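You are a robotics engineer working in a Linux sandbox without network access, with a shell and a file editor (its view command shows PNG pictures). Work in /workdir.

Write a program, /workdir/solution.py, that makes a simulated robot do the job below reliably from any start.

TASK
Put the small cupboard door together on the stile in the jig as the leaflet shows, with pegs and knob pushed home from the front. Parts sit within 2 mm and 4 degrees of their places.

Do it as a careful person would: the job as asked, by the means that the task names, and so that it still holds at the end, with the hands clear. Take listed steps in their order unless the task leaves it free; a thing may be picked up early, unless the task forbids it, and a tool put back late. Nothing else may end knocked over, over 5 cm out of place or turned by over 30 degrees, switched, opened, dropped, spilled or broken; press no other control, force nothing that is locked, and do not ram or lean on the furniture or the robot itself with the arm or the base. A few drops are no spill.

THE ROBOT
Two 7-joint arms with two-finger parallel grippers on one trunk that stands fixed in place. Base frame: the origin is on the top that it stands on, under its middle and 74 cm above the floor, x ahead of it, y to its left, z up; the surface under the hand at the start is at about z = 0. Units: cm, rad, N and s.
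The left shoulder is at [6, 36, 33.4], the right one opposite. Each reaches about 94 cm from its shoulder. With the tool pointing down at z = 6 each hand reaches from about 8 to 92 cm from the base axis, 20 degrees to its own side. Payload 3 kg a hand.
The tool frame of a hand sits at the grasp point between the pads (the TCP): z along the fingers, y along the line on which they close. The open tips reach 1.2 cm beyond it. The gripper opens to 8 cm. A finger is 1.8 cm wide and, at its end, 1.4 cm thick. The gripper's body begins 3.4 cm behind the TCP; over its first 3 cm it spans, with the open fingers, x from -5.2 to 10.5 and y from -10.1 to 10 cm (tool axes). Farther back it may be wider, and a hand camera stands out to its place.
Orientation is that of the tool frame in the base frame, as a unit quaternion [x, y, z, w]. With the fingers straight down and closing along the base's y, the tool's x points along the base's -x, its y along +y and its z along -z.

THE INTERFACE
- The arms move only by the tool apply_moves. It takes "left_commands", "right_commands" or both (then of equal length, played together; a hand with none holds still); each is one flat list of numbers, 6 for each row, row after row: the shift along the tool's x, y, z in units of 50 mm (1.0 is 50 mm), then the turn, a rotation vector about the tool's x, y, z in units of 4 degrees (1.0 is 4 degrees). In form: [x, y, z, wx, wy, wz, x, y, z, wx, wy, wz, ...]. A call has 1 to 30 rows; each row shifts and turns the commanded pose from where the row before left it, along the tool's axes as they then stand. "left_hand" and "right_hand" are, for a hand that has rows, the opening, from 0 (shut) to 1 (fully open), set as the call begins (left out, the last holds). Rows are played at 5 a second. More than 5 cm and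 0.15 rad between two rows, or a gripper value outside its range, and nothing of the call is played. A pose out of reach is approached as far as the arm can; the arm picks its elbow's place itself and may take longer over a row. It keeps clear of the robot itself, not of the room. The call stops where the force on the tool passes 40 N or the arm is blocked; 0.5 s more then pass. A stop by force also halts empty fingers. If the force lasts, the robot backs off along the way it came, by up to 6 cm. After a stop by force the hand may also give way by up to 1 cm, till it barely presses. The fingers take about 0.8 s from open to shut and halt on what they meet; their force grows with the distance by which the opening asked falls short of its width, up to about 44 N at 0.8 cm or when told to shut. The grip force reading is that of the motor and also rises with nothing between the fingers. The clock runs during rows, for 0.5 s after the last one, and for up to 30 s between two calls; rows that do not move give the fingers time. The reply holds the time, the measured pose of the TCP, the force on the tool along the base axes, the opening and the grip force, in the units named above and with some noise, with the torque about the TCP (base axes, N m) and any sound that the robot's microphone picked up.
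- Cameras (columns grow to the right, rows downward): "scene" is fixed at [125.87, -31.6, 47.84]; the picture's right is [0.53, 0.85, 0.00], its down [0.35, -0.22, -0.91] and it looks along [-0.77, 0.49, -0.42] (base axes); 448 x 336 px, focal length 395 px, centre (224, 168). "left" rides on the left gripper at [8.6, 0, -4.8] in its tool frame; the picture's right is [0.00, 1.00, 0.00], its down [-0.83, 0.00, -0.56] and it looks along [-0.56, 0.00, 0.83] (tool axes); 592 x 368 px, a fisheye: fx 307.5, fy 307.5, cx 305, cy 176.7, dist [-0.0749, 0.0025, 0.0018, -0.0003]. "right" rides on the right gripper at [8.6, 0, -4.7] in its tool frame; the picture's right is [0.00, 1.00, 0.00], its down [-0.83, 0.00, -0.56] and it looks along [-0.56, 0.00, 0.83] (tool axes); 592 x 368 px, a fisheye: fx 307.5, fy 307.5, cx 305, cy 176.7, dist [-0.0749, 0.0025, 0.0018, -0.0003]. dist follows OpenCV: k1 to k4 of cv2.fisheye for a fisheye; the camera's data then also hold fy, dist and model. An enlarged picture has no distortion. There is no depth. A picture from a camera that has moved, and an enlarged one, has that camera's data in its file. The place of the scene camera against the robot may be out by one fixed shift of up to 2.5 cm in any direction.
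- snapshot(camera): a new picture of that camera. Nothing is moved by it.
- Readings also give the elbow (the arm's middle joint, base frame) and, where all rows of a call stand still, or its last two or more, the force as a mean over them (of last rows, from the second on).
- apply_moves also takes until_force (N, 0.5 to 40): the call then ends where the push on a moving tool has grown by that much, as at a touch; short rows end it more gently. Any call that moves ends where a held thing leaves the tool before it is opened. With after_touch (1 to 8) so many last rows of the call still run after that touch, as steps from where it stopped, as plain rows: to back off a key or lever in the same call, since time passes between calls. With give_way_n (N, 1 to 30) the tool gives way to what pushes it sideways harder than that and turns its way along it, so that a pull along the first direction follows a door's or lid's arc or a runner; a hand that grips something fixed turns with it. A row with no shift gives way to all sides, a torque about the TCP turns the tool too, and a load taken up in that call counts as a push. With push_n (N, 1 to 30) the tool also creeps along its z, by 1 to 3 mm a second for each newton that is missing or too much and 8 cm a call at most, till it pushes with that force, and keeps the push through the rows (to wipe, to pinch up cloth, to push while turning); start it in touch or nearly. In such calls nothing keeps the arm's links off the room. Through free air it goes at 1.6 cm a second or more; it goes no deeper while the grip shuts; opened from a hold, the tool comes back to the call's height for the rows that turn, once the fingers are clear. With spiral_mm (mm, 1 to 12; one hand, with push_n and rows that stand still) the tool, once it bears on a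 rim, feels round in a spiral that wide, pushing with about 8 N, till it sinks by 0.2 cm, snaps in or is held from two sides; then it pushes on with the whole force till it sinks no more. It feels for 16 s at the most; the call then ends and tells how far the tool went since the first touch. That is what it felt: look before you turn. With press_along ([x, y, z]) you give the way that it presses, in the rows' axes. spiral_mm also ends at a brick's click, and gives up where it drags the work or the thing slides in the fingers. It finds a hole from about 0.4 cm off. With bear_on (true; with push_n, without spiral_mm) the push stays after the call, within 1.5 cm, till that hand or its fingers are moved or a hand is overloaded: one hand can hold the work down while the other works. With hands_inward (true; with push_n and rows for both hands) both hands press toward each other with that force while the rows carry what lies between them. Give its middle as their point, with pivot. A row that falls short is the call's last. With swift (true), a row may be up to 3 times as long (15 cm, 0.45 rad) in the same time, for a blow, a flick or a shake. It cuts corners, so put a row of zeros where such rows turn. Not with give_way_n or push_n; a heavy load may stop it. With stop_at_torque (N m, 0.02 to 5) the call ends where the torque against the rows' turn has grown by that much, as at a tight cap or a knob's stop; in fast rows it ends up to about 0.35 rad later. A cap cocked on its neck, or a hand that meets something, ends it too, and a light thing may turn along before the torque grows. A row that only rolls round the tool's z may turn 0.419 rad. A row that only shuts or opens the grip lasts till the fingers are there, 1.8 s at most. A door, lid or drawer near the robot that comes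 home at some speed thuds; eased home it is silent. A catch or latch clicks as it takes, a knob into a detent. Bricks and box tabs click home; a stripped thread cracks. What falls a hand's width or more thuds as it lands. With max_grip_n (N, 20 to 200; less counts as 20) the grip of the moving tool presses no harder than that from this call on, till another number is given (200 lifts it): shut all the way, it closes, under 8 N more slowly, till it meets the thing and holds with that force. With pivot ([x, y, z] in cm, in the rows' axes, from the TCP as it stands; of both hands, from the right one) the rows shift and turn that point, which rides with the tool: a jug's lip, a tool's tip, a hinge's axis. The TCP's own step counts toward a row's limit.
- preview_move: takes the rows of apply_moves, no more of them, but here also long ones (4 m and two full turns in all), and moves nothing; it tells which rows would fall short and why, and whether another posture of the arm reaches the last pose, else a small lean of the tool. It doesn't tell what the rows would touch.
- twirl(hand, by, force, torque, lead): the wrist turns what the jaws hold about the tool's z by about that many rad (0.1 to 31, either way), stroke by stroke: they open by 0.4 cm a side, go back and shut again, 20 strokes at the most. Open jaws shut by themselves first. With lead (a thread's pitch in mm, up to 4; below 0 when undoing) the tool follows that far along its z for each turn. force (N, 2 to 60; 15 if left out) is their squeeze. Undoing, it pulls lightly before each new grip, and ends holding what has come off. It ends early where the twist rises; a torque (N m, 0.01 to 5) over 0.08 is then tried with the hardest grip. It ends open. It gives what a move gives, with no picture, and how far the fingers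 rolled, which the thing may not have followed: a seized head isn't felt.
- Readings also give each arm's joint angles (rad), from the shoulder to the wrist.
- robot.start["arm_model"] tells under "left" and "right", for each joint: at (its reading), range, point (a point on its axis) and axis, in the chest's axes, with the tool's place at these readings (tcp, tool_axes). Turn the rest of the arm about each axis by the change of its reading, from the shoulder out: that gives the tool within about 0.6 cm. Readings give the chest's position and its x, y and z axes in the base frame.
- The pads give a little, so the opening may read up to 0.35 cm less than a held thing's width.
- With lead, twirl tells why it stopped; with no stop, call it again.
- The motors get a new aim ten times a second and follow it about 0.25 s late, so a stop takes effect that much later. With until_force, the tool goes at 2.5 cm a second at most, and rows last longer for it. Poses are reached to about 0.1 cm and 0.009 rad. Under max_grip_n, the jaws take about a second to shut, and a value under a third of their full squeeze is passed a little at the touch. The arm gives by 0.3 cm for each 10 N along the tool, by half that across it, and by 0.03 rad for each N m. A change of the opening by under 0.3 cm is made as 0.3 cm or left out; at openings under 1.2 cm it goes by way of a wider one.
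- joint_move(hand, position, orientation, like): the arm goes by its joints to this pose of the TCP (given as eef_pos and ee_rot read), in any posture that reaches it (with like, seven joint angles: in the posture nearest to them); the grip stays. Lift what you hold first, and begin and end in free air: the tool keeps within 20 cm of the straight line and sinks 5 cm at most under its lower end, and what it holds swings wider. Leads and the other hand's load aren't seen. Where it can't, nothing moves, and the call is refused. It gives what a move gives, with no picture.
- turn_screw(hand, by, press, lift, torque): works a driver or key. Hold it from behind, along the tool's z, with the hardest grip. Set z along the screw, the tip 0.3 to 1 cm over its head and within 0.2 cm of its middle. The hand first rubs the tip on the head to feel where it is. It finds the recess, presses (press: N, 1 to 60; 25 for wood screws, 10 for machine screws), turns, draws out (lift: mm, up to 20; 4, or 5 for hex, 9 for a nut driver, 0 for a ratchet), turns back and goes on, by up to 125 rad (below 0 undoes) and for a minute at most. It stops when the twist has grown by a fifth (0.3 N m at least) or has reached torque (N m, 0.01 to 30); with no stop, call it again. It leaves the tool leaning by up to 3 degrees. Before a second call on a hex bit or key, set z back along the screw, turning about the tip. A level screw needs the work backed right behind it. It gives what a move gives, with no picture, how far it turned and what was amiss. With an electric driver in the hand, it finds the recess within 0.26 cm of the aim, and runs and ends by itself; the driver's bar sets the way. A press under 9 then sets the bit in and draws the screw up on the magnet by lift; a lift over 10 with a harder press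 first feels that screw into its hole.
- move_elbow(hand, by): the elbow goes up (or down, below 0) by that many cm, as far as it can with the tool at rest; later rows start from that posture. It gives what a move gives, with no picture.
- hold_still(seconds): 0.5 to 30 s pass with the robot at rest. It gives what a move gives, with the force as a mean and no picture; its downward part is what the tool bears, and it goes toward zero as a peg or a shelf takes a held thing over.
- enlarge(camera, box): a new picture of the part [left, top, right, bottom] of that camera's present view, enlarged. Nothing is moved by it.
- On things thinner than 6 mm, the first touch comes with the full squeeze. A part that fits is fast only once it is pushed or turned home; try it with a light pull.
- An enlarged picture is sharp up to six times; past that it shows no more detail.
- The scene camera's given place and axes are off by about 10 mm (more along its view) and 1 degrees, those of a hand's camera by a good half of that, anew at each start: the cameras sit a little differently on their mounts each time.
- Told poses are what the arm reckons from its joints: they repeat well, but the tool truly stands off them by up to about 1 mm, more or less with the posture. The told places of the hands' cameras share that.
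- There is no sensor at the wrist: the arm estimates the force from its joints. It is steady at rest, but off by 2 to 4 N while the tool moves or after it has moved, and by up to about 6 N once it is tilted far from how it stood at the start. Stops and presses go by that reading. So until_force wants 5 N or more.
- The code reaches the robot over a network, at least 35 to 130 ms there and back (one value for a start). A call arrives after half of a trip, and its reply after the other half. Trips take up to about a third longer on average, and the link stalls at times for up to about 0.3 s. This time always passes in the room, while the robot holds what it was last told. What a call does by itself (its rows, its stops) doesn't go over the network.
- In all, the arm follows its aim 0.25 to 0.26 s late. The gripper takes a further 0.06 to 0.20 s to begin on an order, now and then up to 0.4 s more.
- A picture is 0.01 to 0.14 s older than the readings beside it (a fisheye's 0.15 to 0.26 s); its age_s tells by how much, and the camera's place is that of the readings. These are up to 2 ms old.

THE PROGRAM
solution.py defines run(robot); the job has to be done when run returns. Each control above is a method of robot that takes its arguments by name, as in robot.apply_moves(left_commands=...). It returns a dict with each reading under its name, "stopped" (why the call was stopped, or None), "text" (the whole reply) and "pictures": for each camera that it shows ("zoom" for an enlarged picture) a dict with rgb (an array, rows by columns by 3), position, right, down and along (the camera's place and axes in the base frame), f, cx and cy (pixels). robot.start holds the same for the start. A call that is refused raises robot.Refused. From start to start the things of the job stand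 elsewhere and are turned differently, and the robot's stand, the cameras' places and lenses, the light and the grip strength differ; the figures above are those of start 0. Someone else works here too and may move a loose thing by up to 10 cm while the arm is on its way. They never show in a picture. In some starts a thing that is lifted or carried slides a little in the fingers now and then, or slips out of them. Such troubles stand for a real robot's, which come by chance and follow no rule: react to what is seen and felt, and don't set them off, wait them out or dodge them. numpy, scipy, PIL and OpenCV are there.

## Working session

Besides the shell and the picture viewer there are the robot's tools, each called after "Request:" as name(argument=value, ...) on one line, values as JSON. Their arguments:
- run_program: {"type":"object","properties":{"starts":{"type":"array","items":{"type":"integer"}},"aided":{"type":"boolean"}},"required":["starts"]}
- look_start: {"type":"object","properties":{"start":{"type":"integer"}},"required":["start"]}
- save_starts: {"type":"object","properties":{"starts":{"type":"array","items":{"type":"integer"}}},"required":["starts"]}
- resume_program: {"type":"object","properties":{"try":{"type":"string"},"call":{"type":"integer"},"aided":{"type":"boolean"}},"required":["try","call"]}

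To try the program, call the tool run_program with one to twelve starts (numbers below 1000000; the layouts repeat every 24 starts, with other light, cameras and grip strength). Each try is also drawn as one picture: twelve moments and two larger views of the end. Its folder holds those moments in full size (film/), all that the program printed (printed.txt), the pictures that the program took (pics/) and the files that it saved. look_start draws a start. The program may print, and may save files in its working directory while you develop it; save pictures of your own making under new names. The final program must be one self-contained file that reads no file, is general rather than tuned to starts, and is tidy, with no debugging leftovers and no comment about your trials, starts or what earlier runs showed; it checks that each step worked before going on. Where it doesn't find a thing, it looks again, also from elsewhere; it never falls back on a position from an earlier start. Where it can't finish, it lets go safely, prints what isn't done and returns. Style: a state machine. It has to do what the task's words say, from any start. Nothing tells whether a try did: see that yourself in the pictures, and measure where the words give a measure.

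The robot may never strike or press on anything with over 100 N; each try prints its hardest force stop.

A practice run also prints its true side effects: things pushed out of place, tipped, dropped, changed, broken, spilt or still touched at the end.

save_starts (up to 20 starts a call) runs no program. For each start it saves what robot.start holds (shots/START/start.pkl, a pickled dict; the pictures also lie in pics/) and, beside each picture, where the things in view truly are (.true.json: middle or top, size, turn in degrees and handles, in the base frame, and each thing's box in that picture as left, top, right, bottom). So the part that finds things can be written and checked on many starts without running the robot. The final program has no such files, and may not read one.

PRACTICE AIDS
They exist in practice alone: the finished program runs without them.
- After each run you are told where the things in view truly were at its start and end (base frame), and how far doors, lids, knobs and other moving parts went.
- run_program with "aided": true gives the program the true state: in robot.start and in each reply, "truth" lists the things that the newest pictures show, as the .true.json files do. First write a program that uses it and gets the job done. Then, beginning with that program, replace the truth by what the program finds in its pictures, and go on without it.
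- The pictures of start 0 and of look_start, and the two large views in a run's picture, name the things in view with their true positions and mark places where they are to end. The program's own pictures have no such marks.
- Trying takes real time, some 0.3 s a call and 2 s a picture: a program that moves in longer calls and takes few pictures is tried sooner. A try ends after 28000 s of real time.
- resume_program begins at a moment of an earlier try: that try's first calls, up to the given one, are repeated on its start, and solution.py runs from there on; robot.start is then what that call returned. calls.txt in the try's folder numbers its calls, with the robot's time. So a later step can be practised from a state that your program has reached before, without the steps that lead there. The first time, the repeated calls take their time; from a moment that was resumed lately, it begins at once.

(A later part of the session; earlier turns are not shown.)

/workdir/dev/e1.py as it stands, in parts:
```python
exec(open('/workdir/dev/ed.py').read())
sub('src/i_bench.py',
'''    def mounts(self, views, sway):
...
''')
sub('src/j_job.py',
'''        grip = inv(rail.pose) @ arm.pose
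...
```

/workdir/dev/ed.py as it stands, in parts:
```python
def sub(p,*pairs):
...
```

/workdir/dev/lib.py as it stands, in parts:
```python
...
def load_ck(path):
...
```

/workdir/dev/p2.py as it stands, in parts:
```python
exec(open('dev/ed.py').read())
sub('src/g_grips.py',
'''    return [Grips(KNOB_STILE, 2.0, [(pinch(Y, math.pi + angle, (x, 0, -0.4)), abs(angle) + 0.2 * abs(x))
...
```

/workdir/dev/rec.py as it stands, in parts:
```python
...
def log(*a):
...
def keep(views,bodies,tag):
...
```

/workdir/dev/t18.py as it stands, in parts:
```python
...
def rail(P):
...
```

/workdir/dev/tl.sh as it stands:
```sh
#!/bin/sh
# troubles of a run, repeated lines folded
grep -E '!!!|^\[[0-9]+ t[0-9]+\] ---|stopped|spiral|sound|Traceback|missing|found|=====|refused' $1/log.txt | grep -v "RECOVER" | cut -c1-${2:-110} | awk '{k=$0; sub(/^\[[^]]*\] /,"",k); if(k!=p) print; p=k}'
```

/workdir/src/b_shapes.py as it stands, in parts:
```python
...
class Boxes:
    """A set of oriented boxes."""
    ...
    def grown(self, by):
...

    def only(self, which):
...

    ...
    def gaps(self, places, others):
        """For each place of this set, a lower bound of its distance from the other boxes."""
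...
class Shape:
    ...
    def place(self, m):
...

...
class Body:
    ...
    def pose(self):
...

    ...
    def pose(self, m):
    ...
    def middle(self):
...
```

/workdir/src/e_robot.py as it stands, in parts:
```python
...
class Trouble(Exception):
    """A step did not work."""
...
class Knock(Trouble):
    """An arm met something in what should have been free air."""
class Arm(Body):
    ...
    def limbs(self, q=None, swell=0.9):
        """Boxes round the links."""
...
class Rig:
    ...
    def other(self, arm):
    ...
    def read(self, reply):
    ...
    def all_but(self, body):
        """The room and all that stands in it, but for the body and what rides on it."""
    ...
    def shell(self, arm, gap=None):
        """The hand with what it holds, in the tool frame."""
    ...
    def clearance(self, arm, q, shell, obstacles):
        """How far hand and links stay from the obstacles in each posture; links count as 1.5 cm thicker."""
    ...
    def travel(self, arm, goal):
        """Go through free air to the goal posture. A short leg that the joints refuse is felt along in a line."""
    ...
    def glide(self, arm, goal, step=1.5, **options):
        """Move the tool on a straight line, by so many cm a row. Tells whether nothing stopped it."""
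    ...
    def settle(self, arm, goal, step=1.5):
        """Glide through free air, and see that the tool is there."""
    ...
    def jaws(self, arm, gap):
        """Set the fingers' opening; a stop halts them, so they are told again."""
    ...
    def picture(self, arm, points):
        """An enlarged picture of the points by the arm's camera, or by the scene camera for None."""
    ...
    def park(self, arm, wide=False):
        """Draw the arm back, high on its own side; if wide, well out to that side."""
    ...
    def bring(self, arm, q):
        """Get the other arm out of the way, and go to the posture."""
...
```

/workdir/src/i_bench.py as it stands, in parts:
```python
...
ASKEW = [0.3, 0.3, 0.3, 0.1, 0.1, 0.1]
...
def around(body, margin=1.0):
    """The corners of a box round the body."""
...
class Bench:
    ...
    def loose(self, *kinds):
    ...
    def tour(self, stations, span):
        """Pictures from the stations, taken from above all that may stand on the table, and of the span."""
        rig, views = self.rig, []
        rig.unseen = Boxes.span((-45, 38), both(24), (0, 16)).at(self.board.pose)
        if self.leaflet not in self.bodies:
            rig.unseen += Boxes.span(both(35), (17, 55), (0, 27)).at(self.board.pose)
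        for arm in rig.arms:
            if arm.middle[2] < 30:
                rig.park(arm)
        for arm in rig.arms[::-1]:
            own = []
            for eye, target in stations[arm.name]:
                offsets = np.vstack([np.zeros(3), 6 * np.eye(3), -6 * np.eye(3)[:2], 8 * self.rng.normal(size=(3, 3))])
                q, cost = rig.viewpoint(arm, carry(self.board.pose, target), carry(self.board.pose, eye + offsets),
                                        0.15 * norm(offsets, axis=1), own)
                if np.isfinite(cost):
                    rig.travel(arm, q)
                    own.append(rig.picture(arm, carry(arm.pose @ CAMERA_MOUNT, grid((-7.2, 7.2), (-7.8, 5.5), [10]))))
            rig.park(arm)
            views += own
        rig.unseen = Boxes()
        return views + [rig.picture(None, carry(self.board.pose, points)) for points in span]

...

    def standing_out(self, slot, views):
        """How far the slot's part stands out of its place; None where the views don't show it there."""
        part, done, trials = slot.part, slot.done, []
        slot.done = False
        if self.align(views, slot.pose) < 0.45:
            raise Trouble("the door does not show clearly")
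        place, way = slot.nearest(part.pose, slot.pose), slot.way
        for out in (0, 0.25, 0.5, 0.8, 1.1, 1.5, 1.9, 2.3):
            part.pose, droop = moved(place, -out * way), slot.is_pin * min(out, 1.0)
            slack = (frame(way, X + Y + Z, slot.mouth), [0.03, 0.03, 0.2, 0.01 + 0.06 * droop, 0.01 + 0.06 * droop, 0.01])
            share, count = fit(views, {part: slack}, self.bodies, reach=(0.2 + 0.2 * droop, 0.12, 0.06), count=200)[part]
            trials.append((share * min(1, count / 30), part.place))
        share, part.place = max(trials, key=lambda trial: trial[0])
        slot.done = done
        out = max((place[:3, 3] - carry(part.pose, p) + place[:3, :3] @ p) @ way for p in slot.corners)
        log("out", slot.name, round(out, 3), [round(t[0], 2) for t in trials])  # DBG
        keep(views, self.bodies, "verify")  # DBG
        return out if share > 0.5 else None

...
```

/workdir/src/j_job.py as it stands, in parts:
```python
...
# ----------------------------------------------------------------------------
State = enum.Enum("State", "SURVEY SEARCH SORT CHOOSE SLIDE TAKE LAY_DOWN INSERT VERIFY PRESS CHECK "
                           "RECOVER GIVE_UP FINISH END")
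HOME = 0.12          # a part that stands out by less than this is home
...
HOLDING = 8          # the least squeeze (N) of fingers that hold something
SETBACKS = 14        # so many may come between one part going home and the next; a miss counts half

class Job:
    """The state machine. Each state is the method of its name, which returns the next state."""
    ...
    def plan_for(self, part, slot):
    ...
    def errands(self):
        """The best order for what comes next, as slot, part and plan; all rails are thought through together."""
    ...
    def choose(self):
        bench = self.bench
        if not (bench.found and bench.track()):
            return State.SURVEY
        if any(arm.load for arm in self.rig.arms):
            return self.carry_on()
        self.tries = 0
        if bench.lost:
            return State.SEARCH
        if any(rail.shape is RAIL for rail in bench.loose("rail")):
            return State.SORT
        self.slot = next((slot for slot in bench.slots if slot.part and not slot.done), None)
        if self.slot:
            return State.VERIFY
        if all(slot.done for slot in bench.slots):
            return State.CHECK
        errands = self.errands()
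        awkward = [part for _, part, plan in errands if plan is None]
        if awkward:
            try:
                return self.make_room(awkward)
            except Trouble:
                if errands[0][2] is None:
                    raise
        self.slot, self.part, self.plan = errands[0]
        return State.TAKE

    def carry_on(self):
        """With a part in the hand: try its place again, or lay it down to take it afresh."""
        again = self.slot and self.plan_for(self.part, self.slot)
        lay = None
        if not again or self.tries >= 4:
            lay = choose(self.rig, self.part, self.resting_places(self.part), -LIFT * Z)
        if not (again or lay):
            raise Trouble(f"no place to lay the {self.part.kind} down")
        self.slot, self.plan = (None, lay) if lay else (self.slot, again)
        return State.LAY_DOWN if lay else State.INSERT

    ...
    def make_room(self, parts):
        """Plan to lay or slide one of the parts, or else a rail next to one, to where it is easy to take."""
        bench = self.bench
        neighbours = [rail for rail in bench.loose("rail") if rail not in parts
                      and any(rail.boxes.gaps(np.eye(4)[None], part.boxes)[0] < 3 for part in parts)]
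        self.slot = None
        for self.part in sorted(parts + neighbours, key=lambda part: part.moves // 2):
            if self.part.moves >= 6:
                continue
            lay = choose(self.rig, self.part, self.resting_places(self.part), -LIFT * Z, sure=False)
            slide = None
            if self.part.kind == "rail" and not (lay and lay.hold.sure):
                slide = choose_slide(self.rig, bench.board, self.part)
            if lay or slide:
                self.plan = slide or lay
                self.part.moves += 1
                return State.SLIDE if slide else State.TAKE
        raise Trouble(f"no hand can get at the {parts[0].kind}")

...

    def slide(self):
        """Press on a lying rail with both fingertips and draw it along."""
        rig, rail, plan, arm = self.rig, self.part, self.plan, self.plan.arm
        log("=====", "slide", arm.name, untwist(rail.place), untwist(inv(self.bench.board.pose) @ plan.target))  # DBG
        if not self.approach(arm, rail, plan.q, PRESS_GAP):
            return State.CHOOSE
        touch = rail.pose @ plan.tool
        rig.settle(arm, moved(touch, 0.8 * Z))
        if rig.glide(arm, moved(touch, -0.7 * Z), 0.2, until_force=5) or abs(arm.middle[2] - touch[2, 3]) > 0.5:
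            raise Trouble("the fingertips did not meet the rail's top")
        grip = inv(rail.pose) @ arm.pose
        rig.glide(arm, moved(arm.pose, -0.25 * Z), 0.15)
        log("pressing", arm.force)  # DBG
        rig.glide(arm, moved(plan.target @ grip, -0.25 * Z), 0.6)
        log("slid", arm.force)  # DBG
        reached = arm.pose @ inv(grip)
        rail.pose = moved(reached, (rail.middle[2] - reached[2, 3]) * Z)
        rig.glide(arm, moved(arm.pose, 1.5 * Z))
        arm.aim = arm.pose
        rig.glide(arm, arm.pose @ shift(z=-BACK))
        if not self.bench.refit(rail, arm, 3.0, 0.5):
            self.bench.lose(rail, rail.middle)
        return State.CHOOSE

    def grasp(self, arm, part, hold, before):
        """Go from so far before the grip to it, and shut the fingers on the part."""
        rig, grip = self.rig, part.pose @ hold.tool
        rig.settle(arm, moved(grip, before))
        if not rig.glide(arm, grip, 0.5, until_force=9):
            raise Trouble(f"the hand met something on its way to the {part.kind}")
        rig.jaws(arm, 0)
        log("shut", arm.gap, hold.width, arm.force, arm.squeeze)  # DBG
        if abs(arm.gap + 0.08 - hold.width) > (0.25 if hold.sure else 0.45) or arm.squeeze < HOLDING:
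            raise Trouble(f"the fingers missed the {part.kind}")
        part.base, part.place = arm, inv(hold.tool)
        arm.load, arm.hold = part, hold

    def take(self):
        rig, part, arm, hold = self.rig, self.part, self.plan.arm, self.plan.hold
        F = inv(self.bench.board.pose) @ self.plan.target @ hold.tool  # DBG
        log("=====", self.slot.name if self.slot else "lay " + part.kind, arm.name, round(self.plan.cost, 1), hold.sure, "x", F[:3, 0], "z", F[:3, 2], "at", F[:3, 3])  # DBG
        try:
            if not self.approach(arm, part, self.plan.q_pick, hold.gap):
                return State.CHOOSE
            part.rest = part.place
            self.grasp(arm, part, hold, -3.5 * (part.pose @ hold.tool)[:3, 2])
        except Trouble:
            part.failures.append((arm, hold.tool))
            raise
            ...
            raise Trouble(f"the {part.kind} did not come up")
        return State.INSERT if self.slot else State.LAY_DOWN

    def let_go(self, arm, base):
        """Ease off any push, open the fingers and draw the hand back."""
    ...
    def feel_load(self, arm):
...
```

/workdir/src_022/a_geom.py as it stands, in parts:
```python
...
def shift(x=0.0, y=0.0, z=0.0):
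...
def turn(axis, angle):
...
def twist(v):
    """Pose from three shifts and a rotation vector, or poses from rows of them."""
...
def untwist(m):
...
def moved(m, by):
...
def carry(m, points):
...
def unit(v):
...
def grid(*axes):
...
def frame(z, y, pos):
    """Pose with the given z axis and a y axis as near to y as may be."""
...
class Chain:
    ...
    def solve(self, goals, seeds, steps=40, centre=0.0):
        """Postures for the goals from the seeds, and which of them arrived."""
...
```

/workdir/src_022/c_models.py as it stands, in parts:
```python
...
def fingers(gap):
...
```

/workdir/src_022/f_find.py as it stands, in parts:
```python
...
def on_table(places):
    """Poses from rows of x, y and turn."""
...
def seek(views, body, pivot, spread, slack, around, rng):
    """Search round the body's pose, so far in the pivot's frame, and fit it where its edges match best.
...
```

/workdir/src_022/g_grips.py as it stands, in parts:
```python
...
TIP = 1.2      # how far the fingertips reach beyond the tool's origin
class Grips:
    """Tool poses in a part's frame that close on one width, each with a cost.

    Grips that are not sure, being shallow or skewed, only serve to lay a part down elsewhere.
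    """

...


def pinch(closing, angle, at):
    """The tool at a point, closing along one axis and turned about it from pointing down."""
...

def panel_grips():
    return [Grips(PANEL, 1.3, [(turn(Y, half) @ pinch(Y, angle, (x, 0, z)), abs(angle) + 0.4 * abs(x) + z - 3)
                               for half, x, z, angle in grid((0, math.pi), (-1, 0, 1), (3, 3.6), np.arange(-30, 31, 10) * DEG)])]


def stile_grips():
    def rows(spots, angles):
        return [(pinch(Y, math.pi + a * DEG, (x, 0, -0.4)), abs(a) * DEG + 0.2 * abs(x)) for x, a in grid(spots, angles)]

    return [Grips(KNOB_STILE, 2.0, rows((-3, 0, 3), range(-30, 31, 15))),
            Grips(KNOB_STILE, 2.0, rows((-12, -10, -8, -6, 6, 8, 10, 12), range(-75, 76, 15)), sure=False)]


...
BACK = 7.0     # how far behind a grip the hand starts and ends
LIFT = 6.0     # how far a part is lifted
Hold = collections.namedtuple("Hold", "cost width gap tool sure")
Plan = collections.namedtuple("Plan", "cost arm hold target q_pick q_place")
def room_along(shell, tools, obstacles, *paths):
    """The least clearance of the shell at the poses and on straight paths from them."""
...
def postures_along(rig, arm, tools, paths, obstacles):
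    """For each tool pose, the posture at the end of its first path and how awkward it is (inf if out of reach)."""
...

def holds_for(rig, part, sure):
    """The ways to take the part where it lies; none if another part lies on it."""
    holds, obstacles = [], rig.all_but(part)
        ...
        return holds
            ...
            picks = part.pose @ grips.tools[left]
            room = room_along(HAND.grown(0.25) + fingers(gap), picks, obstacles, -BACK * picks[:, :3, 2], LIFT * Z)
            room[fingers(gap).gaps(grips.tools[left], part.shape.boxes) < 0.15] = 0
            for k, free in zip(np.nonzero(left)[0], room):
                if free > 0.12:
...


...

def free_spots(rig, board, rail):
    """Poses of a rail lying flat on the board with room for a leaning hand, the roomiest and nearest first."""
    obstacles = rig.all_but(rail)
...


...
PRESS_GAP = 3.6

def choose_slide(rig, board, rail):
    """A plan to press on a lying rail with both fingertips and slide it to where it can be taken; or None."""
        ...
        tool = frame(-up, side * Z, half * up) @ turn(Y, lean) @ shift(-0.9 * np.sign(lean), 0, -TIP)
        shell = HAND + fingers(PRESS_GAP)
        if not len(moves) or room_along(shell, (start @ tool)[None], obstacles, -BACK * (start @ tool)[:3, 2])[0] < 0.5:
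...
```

```bash
cd /workdir; dev/tl.sh runs/019_start10 150 | head -30; python3 - <<'E'
import json
for t in json.load(open('/workdir/shots/10/pics/000_scene.true.json'))['things']: print(t)
E
ls runs/019_start10/k | grep jpg | sed -n 25,50p | tr '\n' ' '; for d in 015_start23 018_start19 022_start15; do dev/tl.sh runs/$d 150 | grep -A6 "left the tool"; done
```

```text
[0 t0] --- SURVEY
[30 t46] found rail [-14.601  -4.3     2.418   1.026   1.454   1.457]
[30 t46] found rail [-31.719 -16.705   2.403   1.072   1.397   1.388]
[30 t46] found rail [-31.339  -7.108   2.385   0.36    2.02    2.016]
[31 t46] --- SORT
[56 t100] ===== middle rail right 3.1 True x [ 0.001 -0.5   -0.866] z [ 0.001  0.866 -0.5  ] at [-0.013  4.308 12.123]
[93 t159] ===== end rail right 3.4 True x [ 0.001 -0.5   -0.866] z [ 0.001  0.866 -0.5  ] at [ 9.983  4.301 15.935]
[130 t212] ===== end rail left 3.7 True x [-0.001 -0.5    0.866] z [ 0.    -0.866 -0.5  ] at [-10.014   5.714  14.111]
[171 t266] ===== panel right 0.4 True x [-1.     0.001 -0.001] z [ 0.001  0.    -1.   ] at [-5.016  5.011 15.117]
[183 t286]    [apply_moves stopped] stopped in row 5 (right hand): the held thing left the tool; the commanded pose is no
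[183 t286] !!! trouble in TAKE the panel did not come up
[189 t297] ===== panel right 0.4 True x [-1.     0.001 -0.001] z [ 0.001  0.    -1.   ] at [-5.016  5.011 15.117]
[230 t354] !!! trouble in CHOOSE no hand can get at the panel
[246 t372] --- GIVE_UP
[246 t372] --- FINISH
{'name': 'knob stile', 'centre': [54.8, 8.1, 3.0], 'size': [26.0, 2.0, 3.2], 'yaw': 135.0, 'tilt': 180, 'foot_top_z': [1.4, 4.6], 'box': [203, 159, 252, 225]}
{'name': 'end rail', 'centre': [74.2, -16.8, 2.4], 'size': [3.2, 2.0, 13.8], 'yaw': -66.0, 'tilt': 90, 'foot_top_z': [1.4, 3.4], 'box': [118, 250, 172, 297]}
{'name': 'middle rail', 'centre': [60.4, -6.9, 2.4], 'size': [3.2, 2.0, 13.8], 'yaw': 65.0, 'tilt': 90, 'foot_top_z': [1.4, 3.4], 'box': [164, 199, 187, 239]}
{'name': 'end rail', 'centre': [81.2, -10.3, 2.4], 'size': [3.2, 2.0, 13.8], 'yaw': -121.0, 'tilt': 90, 'foot_top_z': [1.4, 3.4], 'box': [173, 260, 204, 325]}
{'name': 'cherry door panel', 'centre': [26.5, 15.2, 6.5], 'size': [7.9, 1.3, 10.1], 'yaw': 135.0, 'tilt': 0, 'foot_top_z': [1.4, 11.5], 'box': [210, 109, 222, 144]}
{'name': 'cherry door panel', 'centre': [21.2, 9.9, 6.5], 'size': [7.9, 1.3, 10.1], 'yaw': 135.0, 'tilt': 0, 'foot_top_z': [1.4, 11.5], 'box': [187, 105, 201, 140]}
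{'name': 'walnut peg', 'centre': [41.8, 21.3, 3.2], 'size': [1.3, 1.3, 3.1], 'yaw': 135.0, 'tilt': 90, 'foot_top_z': [2.6, 3.9], 'box': [251, 154, 262, 159]}
{'name': 'walnut peg', 'centre': [38.6, 24.5, 3.2], 'size': [1.3, 1.3, 3.1], 'yaw': 135.0, 'tilt': 90, 'foot_top_z': [2.6, 3.9]}
{'name': 'walnut peg', 'centre': [35.5, 27.7, 3.2], 'size': [1.3, 1.3, 3.1], 'yaw': 135.0, 'tilt': 90, 'foot_top_z': [2.6, 3.9]}
{'name': 'walnut peg', 'centre': [32.3, 30.9, 3.2], 'size': [1.3, 1.3, 3.1], 'yaw': 135.0, 'tilt': 90, 'foot_top_z': [2.6, 3.9]}
{'name': 'walnut door knob', 'centre': [32.7, 21.4, 3.2], 'size': [2.2, 2.2, 4.3], 'yaw': 135.0, 'tilt': 90, 'foot_top_z': [2.1, 4.3], 'box': [236, 140, 251, 148]}
{'name': 'hinge stile', 'centre': [43.5, -3.2, 6.0], 'size': [26.0, 2.0, 3.2], 'yaw': 135.0, 'tilt': 0, 'foot_top_z': [4.4, 7.6], 'box': [138, 139, 199, 195]}
{'name': 'door board', 'centre': [47.0, 0.3, 3.6], 'size': [70.0, 34.0, 7.2], 'yaw': 135.0, 'tilt': 0, 'foot_top_z': [0.0, 7.2], 'box': [30, 127, 291, 310]}
0212_measure.jpg 0219_measure.jpg 0229_verify.jpg [99 t168]    [apply_moves stopped] stopped in row 5 (left hand): the held thing left the tool; the commanded pose is now
[110 t187]    [apply_moves stopped] stopped in row 7 (left hand): the held thing left the tool; the commanded pose is now
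[110 t187] !!! trouble in TAKE the rail did not come up
[111 t189] ===== end rail left 3.6 True x [-0.001  0.259  0.966] z [ 0.001  0.966 -0.259] at [ 9.993  4.287 10.138]
[116 t197] ===== end rail left 3.4 True x [ 0.    -0.501 -0.866] z [ 0.001  0.866 -0.501] at [ 9.991  4.289 12.138]
[157 t246] ===== end rail right 2.4 True x [-0.    -0.866 -0.499] z [ 0.001  0.499 -0.866] at [-10.011   4.303  15.922]
[192 t293] ===== panel right 0.4 True x [-1.     0.001 -0.001] z [ 0.001 -0.001 -1.   ] at [-5.01   4.999 15.126]
[232 t347] --- PRESS
[81 t159]    [apply_moves stopped] stopped in row 6 (left hand): the held thing left the tool; the commanded pose is now
[81 t159] !!! trouble in TAKE the rail did not come up
[86 t166] ===== middle rail left 3.5 True x [-0.002  0.498  0.867] z [ 0.001  0.867 -0.498] at [-0.027  4.295 14.138]
[125 t224] ===== end rail left 3.2 True x [ 0.002 -0.257 -0.966] z [ 0.     0.966 -0.257] at [-10.031   4.29   15.92 ]
[166 t280] ===== end rail left 2.7 True x [ 0.002 -0.498 -0.867] z [ 0.001  0.867 -0.498] at [ 9.973  4.297 14.155]
[203 t333] ===== panel right 0.4 True x [-1.    -0.    -0.002] z [ 0.002  0.002 -1.   ] at [-5.029  4.993 15.13 ]
[245 t398] ===== panel right 0.4 True x [-1.    -0.    -0.002] z [ 0.002  0.002 -1.   ] at [ 4.971  4.994 15.147]
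```

```bash
cd /workdir; cat > dev/e2.py <<'E'
exec(open('/workdir/dev/ed.py').read())
sub('src/g_grips.py',
'''    Grips that are not sure, being shallow or skewed, only serve to lay a part down elsewhere.
''','''    Grips that are not sure, being shallow or skewed, only serve to lay a part elsewhere or to hand it over.
''',
'''def panel_grips():
    return [Grips(PANEL, 1.3, [(turn(Y, half) @ pinch(Y, angle, (x, 0, z)), abs(angle) + 0.4 * abs(x) + z - 3)
                               for half, x, z, angle in grid((0, math.pi), (-1, 0, 1), (3, 3.6), np.arange(-30, 31, 10) * DEG)])]


def stile_grips():
    def rows(spots, angles):
        return [(pinch(Y, math.pi + a * DEG, (x, 0, -0.4)), abs(a) * DEG + 0.2 * abs(x)) for x, a in grid(spots, angles)]

    return [Grips(KNOB_STILE, 2.0, rows((-3, 0, 3), range(-30, 31, 15))),
            Grips(KNOB_STILE, 2.0, rows((-12, -10, -8, -6, 6, 8, 10, 12), range(-75, 76, 15)), sure=False)]
''','''def overhand(closing, up, spots, tilts, beyond):
    """Grips on either face across up, whose foremost corner reaches so far beyond the part's middle."""
    rows = []
    for side, spot, tilt in grid((-1, 1), spots, np.array(tilts) * DEG):
        height = TIP * math.cos(tilt) + 0.9 * abs(math.sin(tilt)) - beyond
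        taken = turn(closing, tilt) @ frame(-side * up, closing, (0, 0, 0))
        rows.append((moved(taken, side * height * up + spot * np.cross(closing, up)), 2 + abs(tilt) + 0.2 * abs(spot)))
    return rows


def panel_grips():
    def rows(turns, heights):
        return [(turn(Y, a * DEG) @ pinch(Y, angle, (x, 0, z)), abs(angle) + 0.4 * abs(x) + z - heights[0])
                for a, x, z, angle in grid(turns, (-1, 0, 1), heights, np.arange(-30, 31, 10) * DEG)]

    return [Grips(PANEL, 1.3, rows((0, 180), (3, 3.6))), Grips(PANEL, 1.3, rows((90, 270), (2, 2.6)), sure=False),
            Grips(PANEL, 7.9, overhand(X, Y, (-3.5, -2, 2, 3.5), (-30, -15, 0, 15, 30), 0.4), sure=False)]


def stile_grips():
    spots, tilts = (-12, -9, -6, 6, 9, 12), range(-60, 61, 20)
    return [Grips(KNOB_STILE, 2.0, [(pinch(Y, math.pi + a, (x, 0, -0.4)), abs(a) + 0.2 * abs(x))
                                    for x, a in grid((-3, 0, 3), np.arange(-30, 31, 15) * DEG)]),
            Grips(KNOB_STILE, 2.0, overhand(Y, Z, spots, tilts, 0.6), sure=False),
            Grips(KNOB_STILE, 3.2, overhand(Z, Y, spots, tilts, 0.65), sure=False)]
''',
'''def holds_for(rig, part, sure):
''','''def straddling(width):
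    """Tool poses, against the grip, by which the fingers get round a part that is nearly as wide as they open.

    One finger comes down beside the part and nudges it along, while the other swings down behind it.
    """
    tip = shift(0, -4, TIP)
    steps = ((-0.5, -0.2), (0.2, -0.2), (0.7, 0)) if width > 7.5 else ((0, 0),)
    return [shift(y=along) @ tip @ turn(X, lean) @ inv(tip) for along, lean in steps]


def holds_for(rig, part, sure):
''',
'''            room = room_along(HAND.grown(0.25) + fingers(gap), picks, obstacles, -BACK * picks[:, :3, 2], LIFT * Z)
            room[fingers(gap).gaps(grips.tools[left], part.shape.boxes) < 0.15] = 0
''','''            shell = sum(((HAND.grown(0.25) + fingers(gap)).at(m) for m in straddling(grips.width)[::2]), Boxes())
            room = room_along(shell, picks, obstacles, -BACK * picks[:, :3, 2], LIFT * Z)
            room[fingers(grips.width + spare).gaps(grips.tools[left], part.shape.boxes) < 0.15] = 0
''',
'''def free_spots(rig, board, rail):
''','''MEETING = (52, 0, 40)


def choose_relay(rig, giver):
    """A plan for the other hand to take the held part over in the air, with a sure grip; or None.

    Its target is where the part is held out, and q_place the posture that holds it there.
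    """
    part, taker = giver.load, rig.other(giver)
    grips, given, obstacles = part.grips[0], inv(part.place), rig.all_but(part)
    gap, hand = grips.width + 2.2, HAND + fingers(giver.gap + 0.9)
    hand = hand.at(given) + hand.at(given @ shift(z=-BACK / 2)) + hand.at(given @ shift(z=-BACK))
    room = room_along(HAND + fingers(gap), grips.tools, hand, -BACK * grips.tools[:, :3, 2])
    costs, plans = grips.costs - 0.7 * np.minimum(room, 3.5), []
    poses = shift(*MEETING) @ twist(np.pad(Rotation.random(1500, 2).as_rotvec(), ((0, 0), (3, 0))))
    for k in [k for k in np.argsort(costs) if room[k] > 0.8][:6]:
        gives, takes = poses @ given, poses @ grips.tools[k]
        ease = np.minimum(*(tools[:, :3, 2] @ unit([0.4, -np.sign(arm.chain.points[0, 1]), -0.6])
                            for arm, tools in ((giver, gives), (taker, takes))))
        best = np.argsort(-ease)[:40]
        q_give, one = postures_along(rig, giver, gives[best], [-BACK * gives[best, :3, 2]], obstacles)
        q_give, _ = giver.chain.solve(gives[best], q_give)
        q_take, two = postures_along(rig, taker, takes[best], [-BACK * takes[best, :3, 2]], obstacles)
        for n in np.argsort(one + two)[:8]:
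            if (np.isfinite(one[n] + two[n]) and rig.clearance(giver, q_give[n], rig.shell(giver), obstacles)[0] > 2
                    and rig.clearance(taker, q_take[n], HAND, giver.limbs(q_give[n]))[0] > 2):
                hold = Hold(0, grips.width, gap, grips.tools[k], True)
                plans.append(Plan(costs[k] + one[n] + two[n], taker, hold, poses[best[n]], q_take[n], q_give[n]))
    return min(plans, key=lambda plan: plan.cost, default=None)


def free_spots(rig, board, rail):
''')
s=open('/workdir/src/g_grips.py').read()
a=s.index('def choose_slide'); 
s=s[:a]+'''def choose_slide(rig, board, part):
    """A plan to press on a lying part with both fingertips and slide it to where it can be taken; or None."""
    obstacles, start, boxes = rig.all_but(part), part.pose, part.shape.boxes
    halves = (np.abs(boxes.poses[:, :3, 3]) + boxes.halves).max(axis=0)
    level, length = np.abs(start[2, :3]).argmax(), halves.argmax()
    if abs(start[2, level]) < 0.98 or level == length or part.bottom > DECK + 0.6:
        return None
    half, up, lengthwise = halves[level], np.sign(start[2, level]) * np.eye(3)[level], np.eye(3)[length]
    walls = obstacles.only(obstacles.poses[:, 2, 3] + obstacles.halves[:, 2] > start[2, 3] - half + 0.5)
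    moves = grid(np.arange(-30, 31, 2), np.arange(-8, 9), np.arange(-60, 61, 15) * DEG)
    moves = moves[norm(moves * [1, 1, 5], axis=1) > 1.9]
    moves[:, :2] = moves[:, :2] @ board.pose[:2, :2].T

    def along(moves, share):
        return shift(*part.middle) @ on_table(share * moves) @ shift(*-part.middle) @ start

    def borne(poses):
        spots = [(poses @ shift(*s * lengthwise))[:, :3, 3] for s in (-2.5, 2.5)]
        ground = [35, 17] if start[2, 3] - half > DECK / 2 else [50, 34]
        return np.minimum(ground - np.abs(carry(inv(board.pose), spots)[..., :2]), 1.5).min(axis=(0, 2))

    shares = np.linspace(1, 0.1, 10)
    free, firm = boxes.gaps(start[None], walls)[0], borne(start[None])[0]
    for share in shares:
        poses = along(moves, share)
        moves = moves[(boxes.gaps(poses, walls) > min(0.6, free - 0.1 + 0.7 * share))
                      & (borne(poses) > min(1.0, firm - 0.1))]
    across = np.cross(up, lengthwise)
    grips = [frame(-up, side * across, (1.45 - half) * up + spot * halves[length] * lengthwise)
             for side in (-1, 1) for spot in (-0.5, 0, 0.5)]
    hand = HAND + fingers(2 * halves @ np.abs(across) + 2.2)
    room = np.sum([np.clip(hand.gaps(along(moves, 1) @ grip, walls), 0, 0.6) for grip in grips], axis=0)
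    costs = 0.1 * norm(moves[:, :2], axis=1) + 2 * np.abs(moves[:, 2]) - room
    order = [k for k in np.argsort(costs) if room[k] > 1.1][:80]
    moves, costs, plans = moves[order], costs[order], []
    for side, lean, arm in itertools.product((-1, 1), (0, -0.25, 0.25, -0.5, 0.5), rig.arms):
        tool = frame(-up, side * lengthwise, half * up) @ turn(Y, lean) @ shift(-0.9 * np.sign(lean), 0, -TIP)
'''+s[s.index("        shell = HAND + fingers(PRESS_GAP)"):]
open('/workdir/src/g_grips.py','w').write(s)
sub('src/j_job.py',
'''SLIDE TAKE LAY_DOWN INSERT VERIFY PRESS CHECK "
                           "RECOVER''','''SLIDE TAKE HAND_OVER LAY_DOWN INSERT VERIFY PRESS "
                           "CHECK RECOVER''',
'''        awkward = [part for _, part, plan in errands if plan is None]
        if awkward:
''','''        awkward = [part for _, part, plan in errands if plan is None]
        if awkward and awkward[0].kind in RELAYED:
            self.slot, self.part, _ = errands[0]
            aloft = choose(self.rig, self.part, [moved(self.part.pose, LIFT * Z)], -Z, sure=False)
            if aloft:
                self.plan = aloft._replace(target=None)
                return State.TAKE
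        if awkward:
''',
'''        """With a part in the hand: try its place again, or lay it down to take it afresh."""
        again = self.slot and self.plan_for(self.part, self.slot)
        lay = None
''','''        """With a part in the hand: try its place again, or get a fresh grip by the other hand or by laying it down."""
        again, lay = self.slot and self.plan_for(self.part, self.slot), None
        if self.part.kind in RELAYED and (not (again and self.part.base.hold.sure) or self.tries >= 4):
            self.plan = choose_relay(self.rig, self.part.base)
            if self.plan:
                return State.HAND_OVER
''',
'''SETBACKS = 14 ''','''RELAYED = ("stile", "panel")     # the kinds that are large enough to go from hand to hand
SETBACKS = 14 ''',
'''            if self.part.kind == "rail" and not (lay and lay.hold.sure):
''','''            if self.part.kind in RELAYED + ("rail",) and not (lay and lay.hold.sure):
''',
'''        """Press on a lying rail with both fingertips and draw it along."""
        rig, rail, plan, arm''','''        """Press on a lying part with both fingertips and draw it along."""
        rig, rail, plan, arm''',
'''"the fingertips did not meet the rail's top"''','''f"the fingertips did not meet the {rail.kind}'s top"''',
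'''        rig, grip = self.rig, part.pose @ hold.tool
        rig.settle(arm, moved(grip, before))
        if not rig.glide(arm, grip, 0.5, until_force=9):
            raise Trouble(f"the hand met something on its way to the {part.kind}")
''','''        rig, way_in = self.rig, part.pose @ hold.tool @ straddling(hold.width)
        rig.settle(arm, moved(way_in[0], before))
        if not all(rig.glide(arm, goal, 0.5, until_force=9) for goal in way_in):
            raise Trouble(f"the hand met something on its way to the {part.kind}")
''',
'''        F = inv(self.bench.board.pose) @ self.plan.target @ hold.tool  # DBG
''','''        F = inv(self.bench.board.pose) @ (part.pose if self.plan.target is None else self.plan.target) @ hold.tool  # DBG
''',
'''        return State.INSERT if self.slot else State.LAY_DOWN

''','''        return State.CHOOSE if self.plan.target is None else State.INSERT if self.slot else State.LAY_DOWN

    def hand_over(self):
        """Hold the part out in the air, and take it over with the other hand."""
        rig, part, plan, taker, giver = self.rig, self.part, self.plan, self.plan.arm, self.part.base
        rig.jaws(taker, plan.hold.gap)
        rig.bring(giver, plan.q_place)
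        self.feel_load(giver)
        if not self.bench.see_held(giver, [giver, None]):
            raise Trouble(f"the {part.kind} does not show in the hand")
        grip = part.pose @ plan.hold.tool
        rig.travel(taker, taker.chain.solve(grip @ shift(z=-BACK), plan.q_pick)[0][0])
        if not self.bench.see_held(giver, [taker, giver]):
            raise Trouble(f"the {part.kind} does not show between the hands")
        self.grasp(taker, part, plan.hold, -3.5 * (part.pose @ plan.hold.tool)[:3, 2])
        self.let_go(giver, taker)
        rig.park(giver)
        self.tries = 0
        return State.CHOOSE

''',
'''        for arm in rig.arms:
            part = arm.load
            if part and arm.squeeze''','''        for arm in sorted(rig.arms, key=lambda arm: bool(arm.load)):
            part = arm.load
            if part and arm.squeeze''')
s=open('/workdir/src/j_job.py').read()
a=s.index('    def slide(self)'); b=s.index('    def grasp(self')
import re
s=s[:a]+re.sub(r'\brail\b','part',s[a:b])+s[b:]
open('/workdir/src/j_job.py','w').write(s)
sub('src/i_bench.py',
'''    def standing_out(self''','''    def see_held(self, arm, cameras):
        """Fit the part that the arm holds in the air to pictures by these cameras. Tells whether it shows."""
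        part = arm.load
        views = [self.rig.picture(camera, around(part, 2.0)) for camera in cameras]
        share = seek(views, part, arm.pose, [1.2, 0.2, 1.0, 0.1, 0.4, 0.1], ASKEW, self.bodies, self.rng)
        keep(views, self.bodies, "held")  # DBG
        return share > 0.5

    def standing_out(self''')
E
python3 dev/e2.py; cat > dev/inject.py <<'E'


# development only: lets parts fall, to practise the recovery
DROPS = eval(open('/workdir/dev/drops.txt').read())
_take = Job.take
def _dropping_take(self):
    state = _take(self)
    arm = self.plan.arm
    if state is State.INSERT and DROPS.get(self.part.kind):
        drop = DROPS[self.part.kind].pop(0)
        if drop:
            B = self.bench.board.pose[:3, :3]
            goal = moved(arm.pose, B @ np.array(drop[:3], float))
            goal[:3, :3] = (B @ twist((0, 0, 0, *drop[3:]))[:3, :3] @ B.T) @ goal[:3, :3]
            self.rig.glide(arm, goal)
            self.rig.jaws(arm, arm.gap + 3)
            self.rig.read(self.rig.robot.hold_still(seconds=1.5))
            log("@@@ dropped", self.part.kind, drop)
            raise Knock("dropped for practice")
    return state
Job.take = _dropping_take
E
echo '{"panel": [(0,-3,2,0.2,0,0.2),(-4,1,3,-0.2,0,0.3)], "stile": [(0,1,3,0.5,0,0.1)], "peg": [(0,0,0,0,0,0),(-5,-1,2,0,0,0.5),None,(-2,3,0,0,0,0)], "knob": [(-3,0,0,0,0,0)]}' > dev/drops.txt
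dev/build.sh dev/inject.py; grep -c refused runs/022_start{14,15,16,23}/log.txt; dev/tl.sh runs/022_start14; ls runs/022_start14/ck
```

```text
2760 solution.py
runs/022_start14/log.txt:0
runs/022_start15/log.txt:0
runs/022_start16/log.txt:0
runs/022_start23/log.txt:0
[0 t0] --- SURVEY
[30 t45] found rail [ 2.502 16.204  2.431  1.335 -1.013 -1.04 ]
[30 t45] found rail [-22.317  14.316   2.433   1.098   1.379   1.403]
[30 t45] found rail [-10.297 -17.011   2.416   1.076  -1.392  -1.383]
[31 t45] --- SORT
[56 t94] ===== lay rail left 3.1 False x [-0.966 -0.259 -0.   ] z [ 0.027 -0.101 -0.995] at [-14.568  -3.482  
[66 t121] --- LAY_DOWN
[78 t132] ===== middle rail left 3.1 True x [ 0.001 -0.261 -0.965] z [ 0.     0.965 -0.261] at [-0.009  4.323 
[116 t181] ===== end rail left 3.3 True x [ 0.001 -0.261 -0.965] z [ 0.     0.965 -0.261] at [-10.009   4.324 
[153 t233] ===== end rail right 3.2 True x [ 0.001 -0.709 -0.706] z [ 0.001  0.706 -0.709] at [ 9.989  4.327 1
[195 t288] ===== panel right 0.5 True x [-1.     0.    -0.001] z [ 0.001 -0.002 -1.   ] at [-5.01   5.026 15.1
[235 t346] ===== panel right 0.4 True x [-1.     0.    -0.001] z [ 0.001 -0.002 -1.   ] at [ 4.99   5.025 15.1
[277 t410] ===== knob stile left 0.4 True x [ 1.    -0.     0.001] z [ 0.001 -0.002 -1.   ] at [-0.013  5.033 
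[316 t463] ===== peg left 1.9 True x [ 0.001 -0.767 -0.641] z [ 0.001  0.641 -0.767] at [-10.003   2.246   6.5
[354 t518] ===== peg left 2.1 True x [ 0.001 -0.767 -0.641] z [ 0.001  0.641 -0.767] at [9.997 2.246 6.528]
[395 t576] ===== peg right 1.6 True x [-0.    -1.     0.002] z [ 0.001 -0.002 -1.   ] at [-10.013   2.834  18.
[427 t624] --- PRESS
[447 t651] ===== peg right 1.1 True x [-0.    -1.     0.002] z [ 0.001 -0.002 -1.   ] at [ 9.987  2.833 18.686
[479 t700] --- PRESS
[499 t725] ===== knob right 0.9 True x [-0.    -1.     0.002] z [ 0.001 -0.002 -1.   ] at [-0.013  2.333 18.67
[532 t772] --- PRESS
[552 t799] --- CHECK
[556 t805] --- FINISH
0030.pkl
0055.pkl
0077.pkl
0115.pkl
0152.pkl
0194.pkl
0234.pkl
0276.pkl
0315.pkl
0353.pkl
0394.pkl
0446.pkl
0498.pkl
0551.pkl
0552.pkl
```

```bash
cd /workdir; cat > dev/t39.py <<'E'
exec(open('/workdir/dev/lib.py').read())
import resource
rng=np.random.default_rng(int(sys.argv[1]))
def trial(job,part):
    rig=job.rig; t=time.time()
    p=choose(rig,part,[moved(part.pose,LIFT*Z)],-Z,sure=False)
    if not p:
        s=choose_slide(rig,job.bench.board,part)
        print('  no pick; slide',s and untwist(inv(job.bench.board.pose)@s.target)[:3],round(time.time()-t,1)); return
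    arm=p.arm; place=part.place
    part.base,part.place=arm,inv(p.hold.tool); arm.load,arm.hold,arm.gap=part,p.hold,p.hold.width
    r=choose_relay(rig,arm)
    print('  pick',arm.name,round(p.cost,1),p.hold.width,p.hold.gap,p.hold.tool[:3,3],'relay',r and (round(r.cost,1),r.hold.tool[:3,3],(r.target@p.hold.tool)[:3,2],(r.target@r.hold.tool)[:3,2]),round(time.time()-t,1))
    part.base,part.place,arm.load=job.bench.board,place,None
for ck,kind in (('022_start14/ck/0276','stile'),('022_start14/ck/0234','panel')):
    job=load_ck(f'/workdir/runs/{ck}.pkl'); part=job.bench.loose(kind)[0]; n=0
    while n<12:
        if kind=='stile': part.place=shift(rng.normal()*4,rng.uniform(-15,1),2.4)@turn(Z,rng.normal()*.15)@turn(X,rng.choice([-1,1])*math.pi/2)
        else: part.place=shift(rng.uniform(5,33),rng.uniform(-12,15),2.05)@turn(Z,rng.normal()*.5)@turn(X,math.pi/2)
        if part.shape.boxes.gaps(moved(part.pose,.2*Z)[None],job.rig.all_but(part))[0]<0: continue
        n+=1; print(kind,part.place[:3,3],end=''); trial(job,part)
print(resource.getrusage(resource.RUSAGE_SELF).ru_maxrss/1e3)
E
OMP_NUM_THREADS=1 python3 dev/t39.py 0
```

```text
stile [  0.503 -10.683   2.4  ]  pick right 3.6 3.2 5.4 [-6.   -0.55  0.  ] relay (np.float64(0.1), array([ 3. ,  0. , -0.4]), array([ 0.398,  0.587, -0.705]), array([ 0.077, -0.787, -0.611])) 1.4
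stile [ 3.788 -6.302  2.4  ]  pick right 4.1 3.2 5.4 [ 6.    -0.785  0.   ] relay (np.float64(-0.5), array([ 0. ,  0. , -0.4]), array([ 0.385,  0.483, -0.787]), array([-0.216, -0.781, -0.585])) 1.3
stile [ 0.165 -1.282  2.4  ]  no pick; slide [ 0.165 -7.281  2.384] 2.1
stile [ -4.984 -12.19    2.4  ]  pick left 3.6 3.2 5.4 [-6.   -0.55  0.  ] relay (np.float64(-0.2), array([ 0. ,  0. , -0.4]), array([ 0.397, -0.355, -0.846]), array([-0.309,  0.817, -0.488])) 0.8
stile [ 1.647 -8.237  2.4  ]  pick left 3.7 3.2 5.4 [-6.    0.55  0.  ] relay (np.float64(-0.3), array([ 0. ,  0. , -0.4]), array([-0.084, -0.924, -0.372]), array([ 0.293,  0.334, -0.896])) 1.0
stile [ 5.466 -4.27   2.4  ]  pick right 5.3 3.2 5.4 [12.    -0.785  0.   ] relay (np.float64(-1.4), array([ 0. ,  0. , -0.4]), array([ 0.327,  0.408, -0.853]), array([-0.234, -0.883, -0.408])) 1.3
stile [-1.831 -4.593  2.4  ]  no pick; slide [-1.831 -8.593  2.389] 3.3
stile [-0.637 -3.456  2.4  ]  no pick; slide [-0.637 -7.456  2.389] 2.9
stile [ 1.421 -7.227  2.4  ]  pick left 3.7 3.2 5.4 [-6.   -0.55  0.  ] relay (np.float64(-0.2), array([ 0. ,  0. , -0.4]), array([ 0.397, -0.355, -0.846]), array([-0.309,  0.817, -0.488])) 0.9
stile [ 5.974 -5.856  2.4  ]  pick left 3.7 3.2 5.4 [-6.    0.55  0.  ] relay (np.float64(-0.3), array([ 0. ,  0. , -0.4]), array([-0.084, -0.924, -0.372]), array([ 0.293,  0.334, -0.896])) 0.9
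stile [ 5.832 -5.029  2.4  ]  pick left 4.2 3.2 5.4 [-6.     0.785  0.   ] relay (np.float64(-0.5), array([ 0. ,  0. , -0.4]), array([-0.25 , -0.901, -0.355]), array([ 0.308,  0.274, -0.911])) 1.4
stile [ 5.26  -2.406  2.4  ]  pick right 4.7 3.2 5.4 [9.    0.785 0.   ] relay (np.float64(-0.9), array([ 0. ,  0. , -0.4]), array([-0.226,  0.896, -0.383]), array([ 0.4  , -0.358, -0.844])) 1.3
panel [ 6.64  -2.925  2.05 ]  no pick; slide None 0.6
panel [ 8.488 -4.215  2.05 ]  no pick; slide None 0.6
panel [15.691 -3.21   2.05 ]  no pick; slide [-14.309  -5.21    2.085] 0.9
panel [15.159 -3.093  2.05 ]  no pick; slide None 0.7
panel [14.042 14.75   2.05 ]  pick right 3.8 7.9 8.0 [ 0.   0.8 -3.5] relay None 0.4
panel [19.779 -2.406  2.05 ]  no pick; slide [15.779 -3.406  2.052] 0.8
panel [10.116 14.234  2.05 ]  pick right 3.6 7.9 8.0 [ 0.     0.992 -3.5  ] relay (np.float64(-0.1), array([0., 0., 3.]), array([ 0.263,  0.22 , -0.939]), array([-0.03 , -0.872, -0.488])) 1.5
panel [16.385 -3.724  2.05 ]  no pick; slide None 0.6
panel [12.891 13.026  2.05 ]  no pick; slide None 0.5
panel [10.247 -3.462  2.05 ]  no pick; slide None 0.7
panel [16.221 14.202  2.05 ]  pick right 3.4 7.9 8.0 [ 0.   0.8 -3.5] relay (np.float64(-1.0), array([0., 0., 3.]), array([ 0.37 ,  0.38 , -0.848]), array([ 0.009, -0.914, -0.406])) 1.4
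panel [ 9.335 14.775  2.05 ]  pick right 3.2 7.9 8.0 [ 0.   0.8 -2. ] relay (np.float64(-0.5), array([0., 0., 3.]), array([ 0.37 ,  0.38 , -0.848]), array([ 0.009, -0.914, -0.406])) 1.5
148.332
```

```bash
cd /workdir; cat > dev/e3.py <<'E'
exec(open('/workdir/dev/ed.py').read())
sub('src/g_grips.py',
'''def choose_relay(rig, giver):
''','''def relay_room(part, given):
    """For each of the part's sure grips, how far it keeps from a hand that holds the part at the given pose."""
    grips, hand = part.grips[0], HAND + fingers(8.0) + fingers(4.0)
    hand = sum((hand.at(given @ shift(z=-share * BACK)) for share in (0, 0.5, 1)), Boxes())
    return room_along(HAND + fingers(grips.width + 2.2), grips.tools, hand, -BACK * grips.tools[:, :3, 2])


def choose_lift(rig, part):
    """A plan, with no target, to lift the part anyhow so that the other hand can take it over; or None."""
    def liking(tools, targets):
        room = np.array([relay_room(part, given).max() for given in inv(targets) @ tools])
        return np.where(room > 0.8, -0.5 * np.minimum(room, 3), np.inf)

    plan = choose(rig, part, [moved(part.pose, LIFT * Z)], -Z, liking, sure=False)
    return plan and plan._replace(target=None)


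def choose_relay(rig, giver):
''',
'''    gap, hand = grips.width + 2.2, HAND + fingers(giver.gap + 0.9)
    hand = hand.at(given) + hand.at(given @ shift(z=-BACK / 2)) + hand.at(given @ shift(z=-BACK))
    room = room_along(HAND + fingers(gap), grips.tools, hand, -BACK * grips.tools[:, :3, 2])
''','''    room = relay_room(part, given)
''','''Hold(0, grips.width, gap, grips''','''Hold(0, grips.width, grips.width + 2.2, grips''')
sub('src/j_job.py',
'''            aloft = choose(self.rig, self.part, [moved(self.part.pose, LIFT * Z)], -Z, sure=False)
            if aloft:
                self.plan = aloft._replace(target=None)
                return State.TAKE
''','''            self.plan = choose_lift(self.rig, self.part)
            if self.plan:
                return State.TAKE
''')
E
python3 dev/e3.py; dev/build.sh dev/inject.py; cp runs/022_start14/ck/0194.pkl dev/resume.pkl
```

```text
2774 solution.py
```

Request:
resume_program(try="022_start14", call=194, aided=true)

```text
start 14: the program ran to its end; ended at 2037 s after 965 calls; force stops 0; side effects: none; picture: runs/025_start14/film.png
truly, at the start (base frame, cm): knob stile middle [54.8, 15.2, 3.0], turned 135.0 degrees; end rail middle [66.3, 12.2, 2.4], turned 31.0 degrees; middle rail middle [52.7, -18.5, 2.4], turned -121.0 degrees; end rail middle [33.8, -2.2, 2.4], turned -121.0 degrees; cherry door panel middle [26.5, 22.3, 6.5], turned 135.0 degrees; cherry door panel middle [21.2, 17.0, 6.5], turned 135.0 degrees; walnut peg middle [41.8, 28.4, 3.2], turned 135.0 degrees; walnut peg middle [38.6, 31.6, 3.2], turned 135.0 degrees; walnut peg middle [35.5, 34.8, 3.2], turned 135.0 degrees; walnut peg middle [32.3, 37.9, 3.2], turned 135.0 degrees; walnut door knob middle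 [32.7, 28.5, 3.2], turned 135.0 degrees; hinge stile middle [43.5, 3.9, 6.0], turned 135.0 degrees; door board middle [47.0, 7.4, 3.6], turned 135.0 degrees
truly, at the end (base frame, cm): knob stile middle [43.4, 3.7, 18.2], turned 135.0 degrees; end rail middle [36.3, 10.8, 12.1], turned -46.0 degrees; middle rail middle [43.4, 3.7, 12.1], turned -45.0 degrees; end rail middle [50.4, -3.4, 12.1], turned 135.0 degrees; cherry door panel middle [46.9, 0.2, 12.1], turned 135.0 degrees; cherry door panel middle [39.9, 7.2, 12.1], turned -45.0 degrees; walnut peg middle [41.6, 28.1, 3.2], turned -43.0 degrees; walnut peg middle [50.9, -2.9, 6.3], turned 136.0 degrees; walnut peg middle [43.8, 28.9, 2.1], turned 158.0 degrees; walnut peg middle [31.4, 34.4, 2.1], turned 138.0 degrees; walnut door knob middle [32.6, 28.4, 3.2], turned 139.0 degrees
Not done: peg, peg, peg, knob (a peg is not to be found)
real 2148 cpu 433
```

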